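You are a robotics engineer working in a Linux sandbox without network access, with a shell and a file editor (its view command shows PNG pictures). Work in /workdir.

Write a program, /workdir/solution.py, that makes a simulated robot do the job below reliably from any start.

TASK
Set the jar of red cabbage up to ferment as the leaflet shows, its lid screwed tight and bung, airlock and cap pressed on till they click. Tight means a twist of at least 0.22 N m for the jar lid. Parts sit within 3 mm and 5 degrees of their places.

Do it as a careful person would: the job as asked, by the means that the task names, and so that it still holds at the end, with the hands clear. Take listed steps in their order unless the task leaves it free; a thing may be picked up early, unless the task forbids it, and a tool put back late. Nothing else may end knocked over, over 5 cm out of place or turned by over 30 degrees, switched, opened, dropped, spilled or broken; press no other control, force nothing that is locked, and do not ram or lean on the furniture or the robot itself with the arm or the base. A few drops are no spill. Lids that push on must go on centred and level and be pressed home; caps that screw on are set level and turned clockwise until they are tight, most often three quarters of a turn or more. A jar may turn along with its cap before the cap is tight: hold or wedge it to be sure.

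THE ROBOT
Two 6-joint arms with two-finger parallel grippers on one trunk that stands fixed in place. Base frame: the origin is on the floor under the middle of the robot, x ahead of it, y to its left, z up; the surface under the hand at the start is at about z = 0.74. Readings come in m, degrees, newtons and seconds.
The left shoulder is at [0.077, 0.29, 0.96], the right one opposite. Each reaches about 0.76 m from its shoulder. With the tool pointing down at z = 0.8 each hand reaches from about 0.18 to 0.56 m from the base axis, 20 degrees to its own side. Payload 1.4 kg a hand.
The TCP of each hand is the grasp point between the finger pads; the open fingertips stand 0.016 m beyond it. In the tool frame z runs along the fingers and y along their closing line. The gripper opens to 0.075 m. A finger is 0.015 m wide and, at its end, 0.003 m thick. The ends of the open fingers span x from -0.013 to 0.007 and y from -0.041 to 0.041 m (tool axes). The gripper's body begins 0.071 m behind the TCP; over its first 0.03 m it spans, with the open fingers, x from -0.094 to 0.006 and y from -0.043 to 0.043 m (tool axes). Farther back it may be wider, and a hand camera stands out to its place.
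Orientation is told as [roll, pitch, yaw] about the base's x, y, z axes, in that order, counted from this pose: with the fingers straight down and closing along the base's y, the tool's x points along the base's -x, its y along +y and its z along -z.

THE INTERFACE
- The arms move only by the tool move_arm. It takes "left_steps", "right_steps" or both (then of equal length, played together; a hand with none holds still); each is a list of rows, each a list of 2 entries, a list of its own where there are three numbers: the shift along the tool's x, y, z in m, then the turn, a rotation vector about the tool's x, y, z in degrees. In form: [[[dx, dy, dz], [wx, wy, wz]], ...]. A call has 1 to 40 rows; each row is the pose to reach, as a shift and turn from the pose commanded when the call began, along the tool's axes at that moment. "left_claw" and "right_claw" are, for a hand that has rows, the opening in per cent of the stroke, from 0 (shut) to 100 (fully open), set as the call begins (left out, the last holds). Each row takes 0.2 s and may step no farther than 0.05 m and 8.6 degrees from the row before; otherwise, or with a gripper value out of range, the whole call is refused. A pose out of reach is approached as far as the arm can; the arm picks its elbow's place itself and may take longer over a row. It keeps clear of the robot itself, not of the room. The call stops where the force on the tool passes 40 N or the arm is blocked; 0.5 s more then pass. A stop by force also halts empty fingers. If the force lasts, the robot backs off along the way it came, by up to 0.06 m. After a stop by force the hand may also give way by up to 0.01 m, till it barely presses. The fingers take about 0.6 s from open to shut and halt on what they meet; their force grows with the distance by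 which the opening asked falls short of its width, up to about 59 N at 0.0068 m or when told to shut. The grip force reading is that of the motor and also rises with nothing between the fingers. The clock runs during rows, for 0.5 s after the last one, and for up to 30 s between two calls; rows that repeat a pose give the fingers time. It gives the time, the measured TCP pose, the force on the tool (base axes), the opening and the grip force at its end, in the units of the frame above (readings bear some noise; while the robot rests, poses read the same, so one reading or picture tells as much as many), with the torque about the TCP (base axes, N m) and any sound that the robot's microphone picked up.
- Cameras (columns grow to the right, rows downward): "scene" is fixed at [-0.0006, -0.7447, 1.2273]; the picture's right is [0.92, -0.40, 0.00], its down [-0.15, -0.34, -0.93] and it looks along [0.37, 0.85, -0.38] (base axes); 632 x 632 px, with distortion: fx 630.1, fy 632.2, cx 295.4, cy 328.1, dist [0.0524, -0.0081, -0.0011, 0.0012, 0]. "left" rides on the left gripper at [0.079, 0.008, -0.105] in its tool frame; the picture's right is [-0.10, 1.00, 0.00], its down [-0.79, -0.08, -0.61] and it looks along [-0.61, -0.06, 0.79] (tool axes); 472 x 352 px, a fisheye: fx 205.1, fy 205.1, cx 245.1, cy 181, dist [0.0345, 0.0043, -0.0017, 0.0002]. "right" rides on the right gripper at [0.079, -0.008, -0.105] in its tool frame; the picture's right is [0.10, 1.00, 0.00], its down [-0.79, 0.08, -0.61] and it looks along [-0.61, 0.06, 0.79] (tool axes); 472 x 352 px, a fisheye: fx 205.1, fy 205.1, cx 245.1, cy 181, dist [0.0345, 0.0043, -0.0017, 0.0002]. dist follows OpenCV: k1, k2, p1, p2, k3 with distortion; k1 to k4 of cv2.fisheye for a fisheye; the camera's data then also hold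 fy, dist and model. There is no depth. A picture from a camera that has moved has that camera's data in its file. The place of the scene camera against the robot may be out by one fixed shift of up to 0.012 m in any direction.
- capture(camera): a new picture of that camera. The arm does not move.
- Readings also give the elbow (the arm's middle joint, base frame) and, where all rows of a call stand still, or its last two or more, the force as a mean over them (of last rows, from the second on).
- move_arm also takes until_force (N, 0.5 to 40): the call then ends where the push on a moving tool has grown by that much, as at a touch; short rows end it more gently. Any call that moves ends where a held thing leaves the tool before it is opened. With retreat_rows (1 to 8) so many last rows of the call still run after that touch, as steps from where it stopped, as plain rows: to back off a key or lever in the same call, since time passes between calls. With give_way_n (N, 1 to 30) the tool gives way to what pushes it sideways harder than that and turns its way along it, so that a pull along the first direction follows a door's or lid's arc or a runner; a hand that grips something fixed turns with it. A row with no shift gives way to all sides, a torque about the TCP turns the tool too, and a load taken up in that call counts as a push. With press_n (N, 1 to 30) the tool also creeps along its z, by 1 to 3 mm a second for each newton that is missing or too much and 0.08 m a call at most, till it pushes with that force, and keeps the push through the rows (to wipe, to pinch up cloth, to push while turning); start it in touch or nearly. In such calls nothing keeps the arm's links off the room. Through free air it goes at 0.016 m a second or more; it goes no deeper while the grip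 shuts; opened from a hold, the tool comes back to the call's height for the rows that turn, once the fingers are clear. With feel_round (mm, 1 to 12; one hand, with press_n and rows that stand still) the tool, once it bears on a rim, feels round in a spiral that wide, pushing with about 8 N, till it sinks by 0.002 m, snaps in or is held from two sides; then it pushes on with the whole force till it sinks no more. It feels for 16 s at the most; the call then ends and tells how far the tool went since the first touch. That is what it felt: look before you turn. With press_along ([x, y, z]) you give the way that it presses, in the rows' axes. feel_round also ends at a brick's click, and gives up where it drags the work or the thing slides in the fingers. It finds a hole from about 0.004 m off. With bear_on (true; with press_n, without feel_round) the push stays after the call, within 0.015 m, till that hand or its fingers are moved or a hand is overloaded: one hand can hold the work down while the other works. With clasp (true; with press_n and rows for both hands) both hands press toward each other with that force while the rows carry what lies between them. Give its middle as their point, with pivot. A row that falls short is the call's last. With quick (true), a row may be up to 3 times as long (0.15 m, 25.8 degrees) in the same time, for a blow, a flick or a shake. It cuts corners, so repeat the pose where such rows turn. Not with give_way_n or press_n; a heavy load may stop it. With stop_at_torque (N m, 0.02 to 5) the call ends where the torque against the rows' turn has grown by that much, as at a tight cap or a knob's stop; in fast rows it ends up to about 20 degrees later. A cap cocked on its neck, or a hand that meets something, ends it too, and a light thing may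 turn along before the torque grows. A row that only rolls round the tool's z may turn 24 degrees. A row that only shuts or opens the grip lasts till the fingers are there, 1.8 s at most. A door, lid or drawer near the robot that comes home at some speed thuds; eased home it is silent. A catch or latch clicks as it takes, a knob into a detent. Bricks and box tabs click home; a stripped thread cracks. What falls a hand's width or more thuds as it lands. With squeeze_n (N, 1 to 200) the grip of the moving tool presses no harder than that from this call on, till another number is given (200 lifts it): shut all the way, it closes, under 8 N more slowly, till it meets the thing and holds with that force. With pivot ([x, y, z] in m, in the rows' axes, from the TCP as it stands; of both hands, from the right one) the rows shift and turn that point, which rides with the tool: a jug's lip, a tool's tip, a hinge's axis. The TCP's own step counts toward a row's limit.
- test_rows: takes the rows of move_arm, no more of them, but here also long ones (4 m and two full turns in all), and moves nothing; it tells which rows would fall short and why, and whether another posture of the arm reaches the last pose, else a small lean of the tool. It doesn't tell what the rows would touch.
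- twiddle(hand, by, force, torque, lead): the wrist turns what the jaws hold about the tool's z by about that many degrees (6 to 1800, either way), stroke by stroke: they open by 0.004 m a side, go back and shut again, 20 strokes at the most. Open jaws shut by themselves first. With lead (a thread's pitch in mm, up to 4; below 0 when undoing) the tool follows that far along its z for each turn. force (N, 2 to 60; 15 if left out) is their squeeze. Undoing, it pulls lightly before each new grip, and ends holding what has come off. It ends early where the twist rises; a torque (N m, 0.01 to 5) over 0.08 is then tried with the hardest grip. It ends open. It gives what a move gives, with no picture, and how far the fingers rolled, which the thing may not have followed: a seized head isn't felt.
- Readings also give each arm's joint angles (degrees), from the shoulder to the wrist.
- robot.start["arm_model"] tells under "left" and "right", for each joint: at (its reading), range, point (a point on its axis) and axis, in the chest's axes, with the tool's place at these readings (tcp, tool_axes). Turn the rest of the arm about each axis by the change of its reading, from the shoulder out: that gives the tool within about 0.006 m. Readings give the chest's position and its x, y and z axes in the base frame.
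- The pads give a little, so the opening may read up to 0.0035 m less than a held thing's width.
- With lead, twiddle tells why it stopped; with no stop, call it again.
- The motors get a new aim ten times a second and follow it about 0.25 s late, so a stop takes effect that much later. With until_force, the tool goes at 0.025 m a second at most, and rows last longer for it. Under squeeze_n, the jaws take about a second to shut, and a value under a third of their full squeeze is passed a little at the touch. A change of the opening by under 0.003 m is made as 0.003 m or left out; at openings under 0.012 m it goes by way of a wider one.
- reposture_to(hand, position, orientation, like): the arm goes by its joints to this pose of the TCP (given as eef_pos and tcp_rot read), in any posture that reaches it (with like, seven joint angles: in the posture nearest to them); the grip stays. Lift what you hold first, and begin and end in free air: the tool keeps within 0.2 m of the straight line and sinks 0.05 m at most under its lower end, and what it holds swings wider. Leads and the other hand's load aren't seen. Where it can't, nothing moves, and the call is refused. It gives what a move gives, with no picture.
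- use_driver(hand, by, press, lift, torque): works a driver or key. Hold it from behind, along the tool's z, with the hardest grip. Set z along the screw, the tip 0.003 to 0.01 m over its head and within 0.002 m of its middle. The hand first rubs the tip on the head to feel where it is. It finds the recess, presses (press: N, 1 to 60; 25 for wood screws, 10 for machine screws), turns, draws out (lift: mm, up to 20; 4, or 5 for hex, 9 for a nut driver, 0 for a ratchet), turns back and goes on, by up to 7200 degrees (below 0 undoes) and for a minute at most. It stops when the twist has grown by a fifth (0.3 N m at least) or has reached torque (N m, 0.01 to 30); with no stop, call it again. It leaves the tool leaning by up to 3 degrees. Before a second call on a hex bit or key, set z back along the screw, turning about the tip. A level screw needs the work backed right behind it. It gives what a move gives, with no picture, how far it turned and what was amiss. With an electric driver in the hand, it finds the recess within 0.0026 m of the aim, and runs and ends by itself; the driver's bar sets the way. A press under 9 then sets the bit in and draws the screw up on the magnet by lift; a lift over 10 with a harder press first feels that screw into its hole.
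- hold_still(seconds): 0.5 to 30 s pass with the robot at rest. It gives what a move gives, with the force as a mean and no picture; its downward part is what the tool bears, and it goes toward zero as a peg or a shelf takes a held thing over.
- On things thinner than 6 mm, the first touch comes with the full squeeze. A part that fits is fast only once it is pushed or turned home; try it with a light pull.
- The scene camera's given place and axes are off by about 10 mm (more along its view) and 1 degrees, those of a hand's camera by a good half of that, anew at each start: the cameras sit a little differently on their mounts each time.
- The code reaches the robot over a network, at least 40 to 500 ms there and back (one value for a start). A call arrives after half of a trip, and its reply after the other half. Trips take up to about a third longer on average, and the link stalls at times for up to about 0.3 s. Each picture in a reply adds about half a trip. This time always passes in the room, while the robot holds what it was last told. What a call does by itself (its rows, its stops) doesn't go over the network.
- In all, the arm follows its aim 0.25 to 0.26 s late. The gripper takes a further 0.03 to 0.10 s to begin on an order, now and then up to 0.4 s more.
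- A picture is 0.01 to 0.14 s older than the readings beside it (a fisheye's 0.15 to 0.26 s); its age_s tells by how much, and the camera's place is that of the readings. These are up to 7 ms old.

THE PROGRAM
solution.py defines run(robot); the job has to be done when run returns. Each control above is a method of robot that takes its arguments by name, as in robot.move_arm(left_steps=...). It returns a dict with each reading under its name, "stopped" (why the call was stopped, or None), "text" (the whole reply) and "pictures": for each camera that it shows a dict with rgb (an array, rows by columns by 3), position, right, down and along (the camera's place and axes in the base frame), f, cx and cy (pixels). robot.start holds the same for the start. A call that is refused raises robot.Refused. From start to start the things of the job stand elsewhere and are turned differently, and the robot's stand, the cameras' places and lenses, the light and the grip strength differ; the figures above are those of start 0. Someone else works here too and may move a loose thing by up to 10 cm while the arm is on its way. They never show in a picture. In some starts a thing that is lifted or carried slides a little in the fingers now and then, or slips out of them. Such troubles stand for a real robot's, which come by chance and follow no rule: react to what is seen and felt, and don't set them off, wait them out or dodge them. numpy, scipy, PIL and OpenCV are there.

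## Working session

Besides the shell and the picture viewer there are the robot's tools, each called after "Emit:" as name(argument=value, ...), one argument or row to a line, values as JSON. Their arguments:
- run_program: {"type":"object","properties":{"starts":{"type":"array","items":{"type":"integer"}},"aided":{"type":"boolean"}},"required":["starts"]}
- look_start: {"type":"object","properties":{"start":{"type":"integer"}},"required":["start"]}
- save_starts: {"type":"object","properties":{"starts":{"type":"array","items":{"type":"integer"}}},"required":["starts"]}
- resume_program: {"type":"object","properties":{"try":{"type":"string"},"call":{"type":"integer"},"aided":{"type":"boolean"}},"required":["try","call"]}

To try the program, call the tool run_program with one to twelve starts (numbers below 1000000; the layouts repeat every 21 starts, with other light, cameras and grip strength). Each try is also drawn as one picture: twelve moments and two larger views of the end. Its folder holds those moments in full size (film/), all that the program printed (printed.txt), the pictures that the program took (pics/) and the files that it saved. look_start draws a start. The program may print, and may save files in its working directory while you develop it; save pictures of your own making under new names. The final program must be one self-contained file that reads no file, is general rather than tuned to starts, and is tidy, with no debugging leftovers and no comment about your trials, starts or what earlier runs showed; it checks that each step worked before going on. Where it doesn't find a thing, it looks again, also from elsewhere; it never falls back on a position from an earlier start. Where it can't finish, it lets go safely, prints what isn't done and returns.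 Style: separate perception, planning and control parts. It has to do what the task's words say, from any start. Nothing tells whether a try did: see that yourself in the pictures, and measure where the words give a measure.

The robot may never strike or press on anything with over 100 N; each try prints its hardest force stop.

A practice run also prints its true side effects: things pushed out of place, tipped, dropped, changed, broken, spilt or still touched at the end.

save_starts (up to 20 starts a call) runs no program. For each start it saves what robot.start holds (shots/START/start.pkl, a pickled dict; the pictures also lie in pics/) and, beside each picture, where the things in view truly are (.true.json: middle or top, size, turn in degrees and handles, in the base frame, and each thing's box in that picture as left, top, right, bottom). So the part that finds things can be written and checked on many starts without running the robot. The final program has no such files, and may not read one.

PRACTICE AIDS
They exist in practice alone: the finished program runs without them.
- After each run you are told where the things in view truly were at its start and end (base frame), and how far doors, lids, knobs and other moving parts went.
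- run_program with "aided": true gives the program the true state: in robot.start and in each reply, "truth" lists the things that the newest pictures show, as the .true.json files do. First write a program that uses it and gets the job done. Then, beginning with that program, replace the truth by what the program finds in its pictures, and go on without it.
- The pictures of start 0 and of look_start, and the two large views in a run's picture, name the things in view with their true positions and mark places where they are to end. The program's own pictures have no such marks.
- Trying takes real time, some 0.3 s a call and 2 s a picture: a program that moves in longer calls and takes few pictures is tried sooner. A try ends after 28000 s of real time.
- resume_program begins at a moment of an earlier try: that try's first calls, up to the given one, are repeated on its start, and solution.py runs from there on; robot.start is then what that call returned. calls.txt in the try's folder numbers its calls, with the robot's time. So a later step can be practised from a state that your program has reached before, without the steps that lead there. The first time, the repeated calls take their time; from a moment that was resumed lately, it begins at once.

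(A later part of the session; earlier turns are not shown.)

```bash
cd /workdir; ls; wc -l src/*; cat src/00_head.py src/10_geometry.py
```

```text
dev
pics
runs
shots
solution.py
src
start0
   15 src/00_head.py
  211 src/10_geometry.py
  314 src/20_vision.py
  251 src/25_world.py
  121 src/28_survey.py
  306 src/30_planning.py
  184 src/40_control.py
  263 src/50_task.py
 1665 total
"""Set a jar of red cabbage up to ferment, as its leaflet shows.

Order: pressing grid, two weights, lid (screwed tight), bung, airlock, float, cap.

The file has five parts: geometry, perception, planning, control and the task.
Lengths are in metres and angles in radians unless a name says otherwise.
"""
from collections import namedtuple
from functools import partial

import cv2
import numpy as np
from scipy.sparse.csgraph import dijkstra
from scipy.spatial.transform import Rotation

# =============================================================================
# Geometry: poses, the arms and the things of the job
# =============================================================================

MM = 0.001
DEG = np.pi / 180
UP = np.array([0.0, 0.0, 1.0])
TABLE_Z = 0.74

SIDES = ("left", "right")
OUTWARD = {"left": 1, "right": -1}
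ARM_BASE = {"left": np.array([0.06, 0.3, 0.96]), "right": np.array([0.06, -0.3, 0.96])}
JOINT_LOW = np.array([-148, -88, 2, -88, -88, -118]) * DEG
JOINT_HIGH = np.array([148, 118, 175, 88, 88, 118]) * DEG
STRAIGHT_ELBOW = 26 * DEG
SHOULDER_OFFSET = 0.02
UPPER_ARM = 0.264
FOREARM = np.array([0.245, 0.0, 0.06])
WRIST_DROP = 0.074
WRIST_TO_TCP = np.array([-0.044, 0.0, -0.1664])
LINK_WEIGHTS = 9.8 * np.array([1.4, 1.0, 0.45, 1.1])
FINGERS_DOWN = np.diag([-1.0, 1.0, -1.0])
STROKE = 0.075
PARKED = {side: np.array([50 * OUTWARD[side], -5, 90, 80, 0, 0]) * DEG for side in SIDES}

# Each round thing as a stack of cylinders (radius, bottom, top) above its own origin.
SHAPES = {
    "jar": [(0.0565, 0.0, 0.010)],
    "cabbage": [(0.051, 0.010, 0.100)],
    "grid": [(0.040, 0.0, 0.004), (0.0055, 0.004, 0.043), (0.003, 0.043, 0.046)],
    "weight": [(0.027, 0.0, 0.016)],
    "lid": [(0.052, 0.0, 0.013), (0.023, 0.013, 0.033)],
    "bung": [(0.009, 0.0, 0.014), (0.014, 0.014, 0.030)],
    "airlock": [(0.004, 0.0, 0.022), (0.017, 0.022, 0.080)],
    "float": [(0.011, 0.0, 0.036)],
    "cap": [(0.021, 0.0, 0.016)],
    "stand": [(0.037, 0.0, 0.024)],
}


def axis_rotation(axis, angle):
    """Rotation about a coordinate axis. Like most helpers here it also takes arrays of its values."""
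    i, j = (axis + 1) % 3, (axis + 2) % 3
    R = np.zeros(np.shape(angle) + (3, 3))
    R[..., axis, axis] = 1
    R[..., i, i] = R[..., j, j] = np.cos(angle)
    R[..., j, i], R[..., i, j] = np.sin(angle), -np.sin(angle)
    return R


rot_x, rot_y, rot_z = (partial(axis_rotation, axis) for axis in range(3))


def rot(vector):
    return cv2.Rodrigues(np.asarray(vector, float))[0]


def rot_vector(R):
    return Rotation.from_matrix(R).as_rotvec()


def skew(v):
    return np.array([[0, -v[2], v[1]], [v[2], 0, -v[0]], [-v[1], v[0], 0]])


def length(v):
    return np.linalg.norm(v, axis=-1)


def unit(v):
    return v / (length(v)[..., None] + 1e-12)


def wrap(angle):
    return (angle + np.pi) % (2 * np.pi) - np.pi


def heading_of(v):
    return np.arctan2(v[..., 1], v[..., 0])


def angle_between(a, b):
    return np.arccos(np.clip((unit(a) * unit(b)).sum(-1), -1, 1))


def swing(a, b):
    """The smallest rotation that takes direction a to direction b."""
    return rot(unit(np.cross(a, b)) * angle_between(a, b))


def pose(R=np.eye(3), p=(0, 0, 0)):
    T = np.zeros(np.broadcast_shapes(np.shape(R)[:-2], np.shape(p)[:-1]) + (4, 4))
    T[..., :3, :3], T[..., :3, 3], T[..., 3, 3] = R, p, 1
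    return T


def inverse(T):
    return pose(T[:3, :3].T, -T[:3, :3].T @ T[:3, 3])


def carry(T, points):
    return np.asarray(points) @ T[:3, :3].T + T[:3, 3]


def nudged(T, twist):
    """T shifted by twist[:3] and turned about its own origin by twist[3:], in its parent's axes."""
    return pose(rot(twist[3:]) @ T[..., :3, :3], T[..., :3, 3] + twist[:3])


def shifted(T, shift):
    return pose(T[..., :3, :3], T[..., :3, 3] + shift)


def twist_between(A, B):
    return np.r_[B[:3, 3] - A[:3, 3], rot_vector(B[:3, :3] @ A[:3, :3].T)]


def hand_rotation(heading, tilt):
    """Fingers that close horizontally and point down, leaning by tilt towards the heading."""
    return rot_z(heading) @ rot_y(-tilt) @ FINGERS_DOWN


def other_side(side):
    return SIDES[side == "left"]


def arm_chain(side, q):
    """Tool pose, and a point on and the direction of each joint's axis."""
    R0 = rot_z(q[..., 0])
    R1 = R0 @ rot_y(q[..., 1])
    R2 = R1 @ rot_y(q[..., 2] - np.pi / 2)
    R3 = R2 @ rot_y(q[..., 3] - np.pi / 2)
    R4 = R3 @ rot_x(q[..., 4])
    R5 = R4 @ rot_z(q[..., 5])
    base = ARM_BASE[side] + np.zeros_like(R0[..., 0])
    shoulder = base + SHOULDER_OFFSET * R0[..., 0]
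    elbow = shoulder + UPPER_ARM * R1[..., 2]
    wrist = elbow + R2 @ FOREARM
    hand = wrist - WRIST_DROP * R3[..., 2]
    points = np.stack([base, shoulder, elbow, wrist, hand, hand], -2)
    axes = np.stack([R0[..., 2], R0[..., 1], R0[..., 1], R0[..., 1], R3[..., 0], R4[..., 2]], -2)
    return pose(R5 @ FINGERS_DOWN, hand + R5 @ WRIST_TO_TCP), points, axes


def jacobian(side, q):
    """How the tool is shifted and turned by each joint."""
    tool, points, axes = arm_chain(side, q)
    return np.c_[np.cross(axes, tool[:3, 3] - points), axes].T


def forward(side, q):
    return arm_chain(side, q)[0]


def solve_joints(side, T):
    """Joint angles for a tool pose, whatever their limits; for one too far off, the elbow is straight."""
    R = T[..., :3, :3] @ FINGERS_DOWN
    hand = T[..., :3, 3] - R @ WRIST_TO_TCP - ARM_BASE[side]
    heading = heading_of(hand)
    M = rot_z(-heading) @ R
    pitch = np.arctan2(M[..., 0, 2], M[..., 2, 2])
    x = length(hand[..., :2]) - SHOULDER_OFFSET + WRIST_DROP * np.sin(pitch)
    z = hand[..., 2] + WRIST_DROP * np.cos(pitch)
    forearm = length(FOREARM)
    cosine = np.clip((x * x + z * z - UPPER_ARM ** 2 - forearm ** 2) / (2 * UPPER_ARM * forearm), -1, 1)
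    bend = np.arccos(cosine)
    shoulder = np.arctan2(x, z) - np.arctan2(forearm * np.sin(bend), UPPER_ARM + forearm * cosine)
    elbow = bend + np.arctan2(FOREARM[2], FOREARM[0])
    return np.stack([heading, shoulder, elbow, pitch + np.pi - shoulder - elbow,
                     np.arcsin(np.clip(-M[..., 1, 2], -1, 1)), np.arctan2(M[..., 1, 0], M[..., 1, 1])], -1)


def joint_room(q):
    """How far the joints are from their nearest limit; a nearly straight elbow counts as a limit."""
    return np.minimum(np.minimum(q - JOINT_LOW, JOINT_HIGH - q).min(-1), (q[..., 2] - STRAIGHT_ELBOW) / 2)


def gravity_torques(side, q):
    """Rough torque of the arm's own weight about each joint (N m)."""
    tool, points, axes = arm_chain(side, q)
    centres = np.concatenate([(points[..., 1:4, :] + points[..., 2:5, :]) / 2,
                              points[..., 4:5, :] + 0.055 * tool[..., None, :3, 2]], -2)
    torques = np.zeros(np.shape(q))
    for j in range(1, 5):
        arm = LINK_WEIGHTS[j - 1:] @ (centres[..., j - 1:, :] - points[..., j:j + 1, :])
        torques[..., j] = arm[..., 0] * axes[..., j, 1] - arm[..., 1] * axes[..., j, 0]
    return torques


def height_of(kind):
    return SHAPES[kind][-1][2]


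def radius_of(kind):
    return max(radius for radius, _, _ in SHAPES[kind])


def middle_of(kind, T):
    return T[:3, 3] + T[:3, 2] * height_of(kind) / 2


def standing(xy, z=TABLE_Z):
    return pose(p=(xy[0], xy[1], z))


def lying(kind, xy, yaw):
    """A thing on its side on the table, its middle over xy and its top end towards yaw."""
    R = rot_z(yaw) @ rot_y(np.pi / 2)
    return pose(R, np.r_[xy[:2], TABLE_Z + radius_of(kind)] - R[:, 2] * height_of(kind) / 2)
```

```bash
cd /workdir; cat src/20_vision.py src/25_world.py
```

```text
# =============================================================================
# Perception: pictures, outlines and the map
# =============================================================================

# Hue (degrees), its tolerance and the range of saturation, with the table's colour taken as white.
COLOURS = {
    "jar": (182, 30, 0.12, 9), "cabbage": (-42, 38, 0.08, 9), "grid": (-100, 28, 0.03, 0.125),
    "weight": (-110, 13, 0.19, 9), "lid": (182, 25, 0.17, 9), "bung": (53, 10, 0.38, 9),
    "airlock": (-120, 28, 0.07, 0.45), "float": (80, 12, 0.28, 9), "cap": (26, 14, 0.33, 9),
    "stand": (62, 14, 0.11, 0.33), "paper": (-100, 40, 0.03, 0.13),
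}

Edges = namedtuple("Edges", "points pixels normals")


class View:
    """One picture with its lens, split into colour channels."""

    def __init__(self, picture):
        self.rgb = picture["rgb"]
        self.focal = np.array([picture["f"], picture.get("fy", picture["f"])])
        self.centre = np.array([picture["cx"], picture["cy"]])
        self.dist = np.array(picture.get("dist", np.zeros(5)))
        self.fisheye = picture.get("model") == "fisheye"
        axes = np.array([picture["right"], picture["down"], picture["along"]]).T
        self.given_pose = pose(Rotation.from_matrix(axes).as_matrix(), picture["position"])
        self.pose = self.given_pose

    def balance(self, white):
        colour = (self.rgb / white).astype(np.float32)
        r, g, b = np.moveaxis(colour, 2, 0)
        warm, yellow = (r - g) / 2, (r + g - 2 * b) * 0.2887
        self.linear = colour ** 2.2
        self.light = (r + g + b) / 3
        self.saturation = np.hypot(warm, yellow) / (self.light + 0.02)
        self.hue = np.degrees(np.arctan2(yellow, warm))
        self.robot = (self.light < 0.33) & (self.saturation < 0.2)
        self.hand = cv2.dilate(cv2.erode(self.robot.astype(np.uint8), np.ones((3, 3))), np.ones((7, 7))) > 0
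        self.table = (self.saturation < 0.04) & (self.light > 0.55)
        self.masks = {}

    def table_colour(self):
        """Median colour of the bright pixels where the table should be; None if little shows."""
        x, y = np.meshgrid(np.arange(0.25, 0.65, 0.01), np.arange(-0.4, 0.5, 0.01))
        pixels = self.project(np.c_[x.ravel(), y.ravel(), np.full(x.size, TABLE_Z)])
        colours = self.sample(self.rgb, pixels).astype(float)
        warm = (colours[:, 0] > 1.02 * colours[:, 2]) & (colours.min(1) > 0.68 * colours.max(1))
        colours = colours[warm & (colours[:, 2] > 75)]
        if len(colours) < 60:
            return None
        light = colours.sum(1)
        return np.median(colours[light > 0.7 * np.percentile(light, 85)], 0)

    def mask(self, kind):
        if kind not in self.masks:
            hue, tolerance, low, high = COLOURS[kind]
            darkest = 0.7 if kind in ("grid", "paper") else 0.15
            self.masks[kind] = ((np.abs((self.hue - hue + 180) % 360 - 180) < tolerance)
                                & (self.saturation > low) & (self.saturation < high)
                                & (self.light > darkest))
        return self.masks[kind]

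    def pixels_of(self, X):
        """Pixels of points given in the camera's axes."""
        d = self.dist
        if self.fisheye:
            r = np.hypot(X[..., 0], X[..., 1]) + 1e-12
            t = np.arctan2(r, X[..., 2])
            scale = t * np.polyval([d[3], d[2], d[1], d[0], 1], t * t) / r
            flat = X[..., :2] * scale[..., None]
        else:
            x, y = np.moveaxis(X[..., :2] / np.maximum(X[..., 2:], 1e-3), -1, 0)
            r2 = np.minimum(x * x + y * y, 2)
            k = np.polyval([d[4], d[1], d[0], 1], r2)
            flat = np.stack([x * k + 2 * d[2] * x * y + d[3] * (r2 + 2 * x * x),
                             y * k + d[2] * (r2 + 2 * y * y) + 2 * d[3] * x * y], -1)
        return flat * self.focal + self.centre

    def rays_of(self, pixels):
        """Unit rays in the camera's axes."""
        pixels = np.asarray(pixels, float)
        flat = (pixels - self.centre) / self.focal
        for _ in range(6):
            if self.fisheye:
                t = np.linalg.norm(flat, axis=-1, keepdims=True)
                rays = np.concatenate([unit(flat) * np.sin(t), np.cos(t)], -1)
            else:
                rays = unit(np.concatenate([flat, np.ones_like(flat[..., :1])], -1))
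            flat = flat + 0.9 * (pixels - self.pixels_of(rays)) / self.focal
        return rays

    def project(self, points):
        return self.pixels_of(carry(inverse(self.pose), points))

    def on_plane(self, pixels, z):
        rays = self.rays_of(pixels) @ self.pose[:3, :3].T
        reach = (z - self.pose[2, 3]) / np.minimum(rays[..., 2:], -1e-3)
        return self.pose[:3, 3] + rays * reach

    @staticmethod
    def sample(image, pixels):
        """Interpolated values of an image; zero outside it."""
        if image.dtype == bool:
            image = image.astype(np.float32)
        flat = np.clip(pixels.reshape(-1, 2), -9, 9999).astype(np.float32)
        padded = np.resize(flat, (-(-max(len(flat), 1) // 256), 256, 2))
        values = cv2.remap(image, padded, None, cv2.INTER_LINEAR)
        values = values.reshape(-1, *image.shape[2:])[:len(flat)]
        return values.reshape(*pixels.shape[:-1], *image.shape[2:])


def ray_depths(shape, origin, rays):
    """Distance along each ray to a stack of cylinders, in the stack's axes; infinite for a miss."""
    depth = np.full(len(rays), np.inf)
    a = rays[:, 0] ** 2 + rays[:, 1] ** 2 + 1e-12
    b = rays[:, :2] @ origin[:2]
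    rise = np.where(np.abs(rays[:, 2]) < 1e-9, 1e-9, rays[:, 2])
    for radius, bottom, top in shape:
        gap = b * b - a * (origin[:2] @ origin[:2] - radius ** 2)
        root = np.sqrt(np.maximum(gap, 0))
        ends = np.sort([(bottom - origin[2]) / rise, (top - origin[2]) / rise], 0)
        enter, leave = np.maximum((-b - root) / a, ends[0]), np.minimum((root - b) / a, ends[1])
        depth = np.minimum(depth, np.where((gap > 0) & (leave > np.maximum(enter, 0)), enter, np.inf))
    return depth


def rim_points(radius, z, count):
    a = np.arange(count) * 2 * np.pi / count
    points = np.c_[radius * np.cos(a), radius * np.sin(a), np.full(count, z)]
    return points, np.c_[-np.sin(a), np.cos(a), np.zeros(count)]


def outline(view, shape, T):
    """Points on the silhouette of a shape at pose T in the camera: own axes, pixels, outward normals."""
    eye = inverse(T)[:3, 3]
    distance, aside = np.linalg.norm(eye), np.hypot(eye[0], eye[1])
    density = view.focal[0] / distance / 1.5
    parts = []
    for radius, bottom, top in shape:
        count = int(np.clip(2 * np.pi * radius * density, 12, 140))
        parts += [rim_points(radius, z, count) for z in (bottom, top)]
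        if aside > radius:
            count = int(np.clip((top - bottom) * density * aside / distance, 1, 40))
            heights = bottom + (top - bottom) * (np.arange(count) + 0.5) / count
            for a in np.arctan2(eye[1], eye[0]) + np.array([-1, 1]) * np.arccos(radius / aside):
                points = np.outer(heights, UP) + radius * np.array([np.cos(a), np.sin(a), 0])
                parts.append((points, np.tile(UP, (count, 1))))
    points, tangents = (np.vstack(column) for column in zip(*parts))
    pixels = view.pixels_of(carry(T, points))
    normals = unit(view.pixels_of(carry(T, points + 1e-4 * tangents)) - pixels) @ [[0, -1], [1, 0]]
    beside = view.rays_of(np.vstack([pixels + 0.3 * normals, pixels - 0.3 * normals])) @ T[:3, :3]
    ahead, behind = np.isfinite(ray_depths(shape, eye, beside)).reshape(2, -1)
    normals[ahead] *= -1
    keep = ahead != behind
    return points[keep], pixels[keep], normals[keep]


def search_lines(pixels, normals, reach):
    offsets = np.arange(-reach - 3, reach + 3.01, 0.5)
    return offsets, pixels[:, None] + normals[:, None] * offsets[:, None]


def steepest_rise(offsets, profiles, inside, outside, least):
    """Offset of the best rising step between an inside and an outside in each profile, and if it has one."""
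    slope = np.zeros_like(profiles)
    slope[:, 2:-2] = profiles[:, 4:] + profiles[:, 3:-1] - profiles[:, 1:-3] - profiles[:, :-4]
    valid = np.zeros(profiles.shape, bool)
    valid[:, 6:-6] = inside[:, :-12] & outside[:, 12:] & outside[:, 10:-2]
    valid[:, 1:-1] &= (slope[:, 1:-1] >= slope[:, 2:]) & (slope[:, 1:-1] >= slope[:, :-2])
    best = np.argmax(slope * valid * (1 - 0.5 * np.abs(offsets) / offsets[-1]), 1).clip(3, len(offsets) - 4)
    rows, near = np.arange(len(profiles)), np.arange(-3, 4)
    peak = slope[rows[:, None], best[:, None] + near]
    peak = np.maximum(peak - 0.6 * peak[:, 3:4], 0)
    offset = offsets[best] + 0.5 * (peak @ near) / (peak.sum(1) + 1e-9)
    return offset, valid[rows, best] & (slope[rows, best] > least)


def find_edges(view, kind, T, reach, others=()):
    """Measured silhouette of a thing expected at pose T in the camera; others may hide parts of it.

    Also returns which share of the silhouette should be in sight, and which share of that was found.
    """
    points, pixels, normals = outline(view, SHAPES[kind], T)
    shown = (view.sample(view.light, pixels + 3 * normals) > 0.05) & (view.sample(view.hand, pixels) < 0.5)
    X = carry(T, points)
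    for shape, other in others:
        back = inverse(other)
        rays = view.rays_of(pixels[shown] + normals[shown]) @ other[:3, :3]
        shown[shown] = ray_depths(shape, back[:3, 3], rays) > np.linalg.norm(X[shown], axis=1) - 2 * MM
    in_sight = shown.sum() / max(len(shown), 1)
    points, pixels, normals = points[shown], pixels[shown], normals[shown]
    offsets, lines = search_lines(pixels, normals, reach)
    own = view.sample(view.mask(kind), lines) > 0.5
    if own.sum() < 20:
        return None, in_sight, 0.0
    colours = view.sample(view.linear, lines)
    if kind == "grid":
        profiles = -0.6 * colours[..., 2]
    elif kind == "airlock":
        profiles = 2 * (colours[..., 0] - colours[..., 2])
    else:
        deep = own[:, :-4] & own[:, 4:]
        tint = unit(np.median(unit(colours[:, :-4][deep] if deep.any() else colours[own]), 0))
        profiles = np.linalg.norm(colours - (colours @ tint)[..., None] * tint, axis=2)
    clear = ~own & (view.sample(view.robot, lines) < 0.3) & (view.sample(view.light, lines) > 0.1)
    offset, found = steepest_rise(offsets, profiles, own, clear, 0.08)
    edges = Edges(points[found], (pixels + normals * offset[:, None])[found], normals[found])
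    return edges if found.sum() >= 10 and found.mean() > 0.2 else None, in_sight, found.mean()


def edge_misfit(view, edges, T):
    return ((view.pixels_of(carry(T, edges.points)) - edges.pixels) * edges.normals).sum(1)


def edge_information(view, edges, T, tolerance, slack=0.15):
    """Normal equations of the edges for a nudge of the pose T, in the camera's axes.

    The outline as a whole may be shifted or swollen by about slack pixels.
    """
    X = carry(T, edges.points)
    misfit = edge_misfit(view, edges, T)
    moved = view.pixels_of(X[None] + 1e-6 * np.eye(3)[:, None]) - view.pixels_of(X)
    gradient = (moved * edges.normals).sum(2).T / 1e-6
    J = np.c_[gradient, np.cross(X - T[:3, 3], gradient), edges.normals, np.ones(len(X))]
    weights = 1 / (1 + (misfit / tolerance) ** 2) ** 2 / max(tolerance, 0.6) ** 2
    H, g = J.T * weights @ J, J.T * weights @ misfit
    gain = np.linalg.solve(H[6:, 6:] + np.eye(3) / slack ** 2, H[6:, :6]).T
    return H[:6, :6] - gain @ H[6:, :6], g[:6] - gain @ g[6:]


def finger_outline(opening):
    """The outer and inner edge of each finger as the hand's camera sees them, with the side that is free."""
    z_outer, z_inner = np.linspace(13, -44, 40), np.linspace(16, -20, 20)
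    thickness = np.interp(-z_outer, np.arange(-16, 49, 8), [2.4, 3.6, 5, 6.2, 8.1, 11.6, 14.8, 18, 21.2])
    flare = np.interp(-z_inner, np.arange(-16, 25, 10), [-5.3, -14.9, -22.4, -28.5, -37.3])
    half = opening / 2 / MM
    for side in (-1, 1):
        yield np.c_[7 + 0.0091 * (16 - z_outer), side * (half + thickness), z_outer] * MM, side
        x, z = np.r_[np.linspace(3, -5.3, 6)[:-1], flare], np.r_[np.full(5, 16), z_inner]
        yield np.c_[x, np.full(25, side * (half + 0.4)), z] * MM, -side


def calibrate_mount(views, opening, given):
    """True pose of a hand's camera in the tool, from where its pictures show the fingers."""
    tool, total = inverse(given), np.zeros(6)
    prior = np.diag(1 / np.repeat([5 * MM, 0.35 * DEG], 3) ** 2)
    for reach in (16, 12, 8, 5, 3, 2, 2):
        sightings = []
        for view in views:
            parts = []
            for points, side in finger_outline(opening):
                pixels = view.pixels_of(carry(tool, points))
                normals = unit(np.gradient(pixels, axis=0)) @ [[0, -1], [1, 0]]
                normals *= np.sign(normals[:, :1]) * side
                offsets, lines = search_lines(pixels, normals, reach)
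                light = view.sample(view.linear, lines).mean(2)
                offset, found = steepest_rise(offsets, light, light < 0.09, light > 0.15, 0.05)
                parts.append((points[found], (pixels + normals * offset[:, None])[found], normals[found]))
            sightings.append((view, Edges(*(np.vstack(column) for column in zip(*parts)))))
        for _ in range(3):
            H, g = prior.copy(), prior @ total
            for view, edges in sightings:
                information, pull = edge_information(view, edges, tool, reach / 2.5)
                H, g = H + information, g + pull
            total = total - np.linalg.solve(H, g)
            tool = nudged(inverse(given), total)
    return inverse(tool)


def silhouette(view, kind, T):
    """Filled outline of a thing at the base pose T, as a mask of the picture."""
    image = np.zeros(view.light.shape, np.uint8)
    for radius, bottom, top in SHAPES[kind]:
        points = np.vstack([rim_points(radius, z, 20)[0] for z in (bottom, top)])
        pixels = np.clip(view.project(carry(T, points)), -999, 1999)
        cv2.fillConvexPoly(image, cv2.convexHull((pixels * 8).astype(np.int32)), 1, shift=3)
    return image > 0


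Blob = namedtuple("Blob", "pixel place size region")


def find_blobs(view, kind, smallest=0.5, largest=1.4):
    """Patches of a thing's colour that lie on the table and have about its size."""
    mask = view.mask(kind).astype(np.uint8)
    if kind in ("grid", "airlock", "cabbage"):
        mask = cv2.morphologyEx(mask, cv2.MORPH_CLOSE, np.ones((3, 3), np.uint8))
    if kind in ("grid", "airlock", "stand"):
        mask = cv2.morphologyEx(mask, cv2.MORPH_OPEN, np.ones((3, 3), np.uint8))
    blobs = []
    for contour in cv2.findContours(mask, cv2.RETR_EXTERNAL, cv2.CHAIN_APPROX_NONE)[0]:
        moments = cv2.moments(contour)
        if moments["m00"] < 15:
            continue
        pixel = np.array([moments["m10"], moments["m01"]]) / moments["m00"]
        place = view.on_plane(pixel, TABLE_Z + blob_height(kind))
        if not (0.05 < place[0] < 0.95 and abs(place[1]) < 0.75):
            continue
        region = cv2.drawContours(np.zeros_like(mask), [contour], 0, 1, -1)
        poses = [lying(kind, place, a) for a in (0, 1.6)] if kind == "airlock" else [standing(place)]
        size = region.sum() / max(np.mean([silhouette(view, kind, T).sum() for T in poses]), 1)
        if not smallest < size < largest:
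            continue
        near, far = (cv2.dilate(region, np.ones((n, n), np.uint8)) > 0 for n in (7, 11))
        if view.table[far & ~near].mean() > (0.25 if kind == "cabbage" else 0.4):
            blobs.append(Blob(pixel, place, size, region > 0))
    return blobs


def blob_height(kind):
    """Height over the table of the point that the middle of a thing's patch shows."""
    return {"airlock": 0.017, "grid": 0.004, "cabbage": 0.055}.get(kind, height_of(kind) / 2)


# An arm's errors: joint offsets, give under its own weight, shift of its base, nudge of its tool.
ARM_ERROR_MEAN = np.r_[np.zeros(6), np.array([0.04, 0.1, 0.4, 0.8]) * DEG, np.zeros(9)]
ARM_ERROR_SPREAD = np.r_[np.array([0.6, 1, 2, 3, 1, 2.5]) * DEG, np.array([0.06, 0.3, 0.5, 0.7]) * DEG,
                         np.array([15, 2.5, 5]) * MM, [0.7 * MM] * 3, [0.3 * DEG] * 3]
PLAY_SPREAD = np.repeat([0.7 * MM, 0.15 * DEG], 3)
IN_HAND_SPREAD = np.r_[np.array([1, 0.3, 1]) * MM, np.array([0.4, 1.5, 0.4]) * DEG]
SCENE_SPREAD = np.repeat([12 * MM, 1 * DEG], 3)


def spread(across, height, tilt_degrees, yaw_degrees=0.01):
    """Standard deviations of a pose, from millimetres and degrees."""
    return np.r_[np.array([across, across, height]) * MM,
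                 np.array([tilt_degrees, tilt_degrees, yaw_degrees]) * DEG]


class Thing:
    """A thing of the job. Its pose is in the base frame, or in the tool of the hand that holds it."""

    def __init__(self, kind, T):
        self.kind, self.pose, self.holder = kind, T, None
        self.watched = kind != "stand"


class Moment:
    """Pictures taken while both arms stood still at the joint readings q."""

    def __init__(self, q, views):
        self.q, self.views = q, views
        self.seen, self.shares = {}, {}


class World:
    """Estimates of the things' poses and of the robot's own errors, with one joint covariance."""

    def __init__(self):
        self.errors = {side: ARM_ERROR_MEAN.copy() for side in SIDES}
        self.play = {side: np.zeros(6) for side in SIDES}
        self.mounts, self.things, self.slots = {}, {}, {}
        self.scene_error = np.zeros(6)
        self.covariance = np.zeros((0, 0))
        self.leaflet, self.free_table = None, None
        for side in SIDES:
            self._reset_slot(side, ARM_ERROR_SPREAD)
        self._reset_slot("scene", SCENE_SPREAD)

    def _reset_slot(self, name, deviations):
        if name not in self.slots:
            self.slots[name] = np.arange(len(deviations)) + len(self.covariance)
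            self.covariance = np.pad(self.covariance, (0, len(deviations)))
        slot = self.slots[name]
        self.covariance[slot, :] = self.covariance[:, slot] = 0
        self.covariance[slot, slot] = deviations ** 2

    def put(self, name, T, deviations, holder=None):
        """Forget what was known about a thing's pose and start from T."""
        thing = self.things.setdefault(name, Thing(name.split()[0], T))
        thing.pose, thing.holder = T, holder
        self._reset_slot(name, deviations)

    def loosen(self, name, deviations, height=0.0):
        """Allow for a shift of a thing and a turn about the point of its axis at this height."""
        lever = np.eye(6)
        lever[:3, 3:] = skew(height * self.things[name].pose[:3, 2])
        self.covariance[np.ix_(self.slots[name], self.slots[name])] += lever * deviations ** 2 @ lever.T

    def grip(self, name, side, tool, height):
        """A thing is now in a hand, whose pads have centred it and set it square."""
        T = inverse(tool) @ self.things[name].pose
        held_point = carry(T, UP * height) * [1, 0, 1]
        R = swing(T[:3, 2], T[:3, 2] * [1, 0, 1]) @ T[:3, :3]
        self.put(name, pose(R, held_point - height * R[:, 2]), np.full(6, 1e-4), side)
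        self.loosen(name, IN_HAND_SPREAD, height)

    def attach(self, name, base, height, deviations):
        """A thing now stands on the axis of another one, at this height over the table."""
        self.put(name, standing(self.things[base].pose[:2, 3], TABLE_Z + height), deviations)
        own, other = self.slots[name][:2], self.slots[base][:2]
        self.covariance[own, :] += self.covariance[other, :]
        self.covariance[:, own] += self.covariance[:, other]

    def slide(self, names, shift, deviation):
        """Some things have slid together over the table, by shift give or take the deviation."""
        for name in names:
            self.things[name].pose = shifted(self.things[name].pose, np.r_[shift, 0])
        for axis in (0, 1):
            slots = [self.slots[name][axis] for name in names]
            self.covariance[np.ix_(slots, slots)] += deviation ** 2

    def doubt(self, name):
        return np.sqrt(np.diag(self.covariance)[self.slots[name]])

    def joint_errors(self, side, q):
        errors = self.errors[side]
        return errors[:6] + np.r_[0, errors[6:10], 0] * gravity_torques(side, q)

    def tool(self, side, q):
        """True pose of the tool when the joints read q."""
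        errors = self.errors[side]
        T = forward(side, q + self.joint_errors(side, q)) @ nudged(np.eye(4), errors[13:])
        return nudged(shifted(T, errors[10:13]), self.play[side])

    def joints_for(self, side, T):
        """Joint readings at which the tool is truly at T."""
        errors = self.errors[side]
        T = shifted(nudged(T, -self.play[side]), -errors[10:13]) @ inverse(nudged(np.eye(4), errors[13:]))
        q = true_q = solve_joints(side, T)
        for _ in range(3):
            q = true_q - self.joint_errors(side, q)
        straight = true_q[..., 2:3] < STRAIGHT_ELBOW - 5 * DEG
        return np.where(straight, true_q, q)

    def pose_of(self, name, q):
        thing = self.things[name]
        return thing.pose if thing.holder is None else self.tool(thing.holder, q[thing.holder]) @ thing.pose

    def aim_views(self, moment):
        """Give each picture of a moment the pose that the present estimates say it has."""
        for camera, view in moment.views.items():
            if camera == "scene":
                view.pose = nudged(view.given_pose, self.scene_error)
            else:
                view.pose = self.tool(camera, moment.q[camera]) @ self.mounts[camera]

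    def absorb(self, moments, measure, reaches, keep=True):
        """Fit the estimates to what measure(moment, camera, poses, reach) finds in the pictures.

        measure returns {name: function of the thing's pose in the camera giving normal equations}.
        The pictures are measured anew for each reach. With keep false the covariance stays as it was.
        """
        size = len(self.covariance)
        prior = np.zeros((size + 12 * len(moments),) * 2)
        scale = np.sqrt(np.diag(self.covariance))
        prior[:size, :size] = np.linalg.inv(self.covariance / np.outer(scale, scale)) / np.outer(scale, scale)
        prior[size:, size:] = np.diag(np.tile(PLAY_SPREAD, 2 * len(moments)) ** -2.0)
        before = (dict(self.errors), self.scene_error, {n: t.pose for n, t in self.things.items()})
        plays = size + np.arange(12 * len(moments)).reshape(-1, 2, 6)
        x = np.zeros(len(prior))
        for reach in reaches:
            slopes = [{side: self._tool_slopes(side, m.q[side]) for side in SIDES} for m in moments]
            terms = {}
            for _ in range(3):
                H, g = prior.copy(), prior @ x
                for i, moment in enumerate(moments):
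                    self.play = dict(zip(SIDES, x[plays[i]]))
                    self.aim_views(moment)
                    tools = {side: self.tool(side, moment.q[side]) for side in SIDES}
                    poses = {name: thing.pose if thing.holder is None else tools[thing.holder] @ thing.pose
                             for name, thing in self.things.items()}
                    for camera, view in moment.views.items():
                        local = {name: inverse(view.pose) @ T for name, T in poses.items()}
                        if (i, camera) not in terms:
                            terms[i, camera] = measure(moment, camera, local, reach)
                        for name, equations in terms[i, camera].items():
                            A = self._pose_slopes(name, poses[name], camera, view, tools, slopes[i], plays[i], len(x))
                            information, pull = equations(local[name])
                            H += A.T @ information @ A
                            g += A.T @ pull
                x = x - np.linalg.solve(H, g)
                self._apply(before, x)
        for i, moment in enumerate(moments):
            self.play = dict(zip(SIDES, x[plays[i]]))
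            self.aim_views(moment)
        if keep:
            scale = np.sqrt(np.diag(H))
            self.covariance = (np.linalg.inv(H / np.outer(scale, scale)) / np.outer(scale, scale))[:size, :size]

    def _apply(self, before, x):
        errors, scene_error, poses = before
        self.errors = {side: errors[side] + x[self.slots[side]] for side in SIDES}
        self.scene_error = scene_error + x[self.slots["scene"]]
        for name, thing in self.things.items():
            thing.pose = nudged(poses[name], x[self.slots[name]])

    def _tool_slopes(self, side, q):
        """How the true tool pose is nudged by each of the arm's errors."""
        tool, joints = forward(side, q + self.errors[side][:6]), jacobian(side, q + self.errors[side][:6])
        give = (joints * gravity_torques(side, q))[:, 1:5]
        return np.c_[joints, give, np.eye(6)[:, :3], np.kron(np.eye(2), tool[:3, :3])]

    def _pose_slopes(self, name, T, camera, view, tools, slopes, plays, size):
        """How a thing's pose in a camera is nudged by each unknown."""
        def lever(origin):
            return np.block([[np.eye(3), -skew(T[:3, 3] - origin)], [np.zeros((3, 3)), np.eye(3)]])

        A = np.zeros((6, size))
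        holder = self.things[name].holder
        A[:, self.slots[name]] = np.kron(np.eye(2), tools[holder][:3, :3] if holder else np.eye(3))
        for side, sign in ((holder, 1), (camera, -1)):
            if side == "scene":
                A[:, self.slots[side]] = -lever(view.pose[:3, 3])
            elif side is not None:
                A[:, self.slots[side]] += sign * lever(tools[side][:3, 3]) @ slopes[side]
                A[:, plays[SIDES.index(side)]] += sign * lever(tools[side][:3, 3])
        return np.kron(np.eye(2), view.pose[:3, :3].T) @ A

    def observe(self, moments, reaches=(8, 4, 2)):
        """Refine everything from the outlines in the pictures; each moment keeps what it showed."""
        def measure(moment, camera, local, reach):
            view, terms = moment.views[camera], {}
            for name, T in local.items():
                sightings = []
                for kind in self.visible_kinds(name):
                    edges, *moment.shares[camera, name] = find_edges(view, kind, T, reach,
                                                                     self._screens(name, kind, local))
                    if edges is not None:
                        sightings.append((kind, edges))
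                moment.seen[camera, name] = sightings
                if sightings:
                    terms[name] = outline_equations(view, sightings, reach)
            return terms

        self.absorb(moments, measure, reaches)

    def visible_kinds(self, name):
        thing = self.things[name]
        return () if not thing.watched else ("cabbage", "jar") if name == "jar" else (thing.kind,)

    def _screens(self, name, kind, local):
        """Shapes and poses of the things that may hide a thing from the camera."""
        middle = middle_of(kind, local[name])
        for other, T in local.items():
            other_kind = blob_kind(other)
            if other == name and kind != "jar":
                continue
            centre = middle_of(other_kind, T)
            if angle_between(centre, middle) < 0.08 / length(centre) + 0.08 / length(middle):
                yield SHAPES[other_kind], T


def outline_equations(view, sightings, reach):
    def equations(T):
        parts = [edge_information(view, edges, T, reach / 2.5, EDGE_SLACK.get(kind, 0.15))
                 for kind, edges in sightings]
        return sum(part[0] for part in parts), sum(part[1] for part in parts)
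    return equations


EDGE_SLACK = {"cabbage": 0.4, "airlock": 0.5, "grid": 0.25, "jar": 0.25}


def blob_equations(view, name, pixel, tolerance):
    """Normal equations that draw the middle of a thing to a pixel."""
    kind = blob_kind(name)
    edges = Edges(np.tile(UP * blob_height(kind), (2, 1)), np.tile(pixel, (2, 1)), np.eye(2))
    return lambda T: edge_information(view, edges, T, tolerance)


def blob_kind(name):
    return "cabbage" if name == "jar" else name.split()[0]
```

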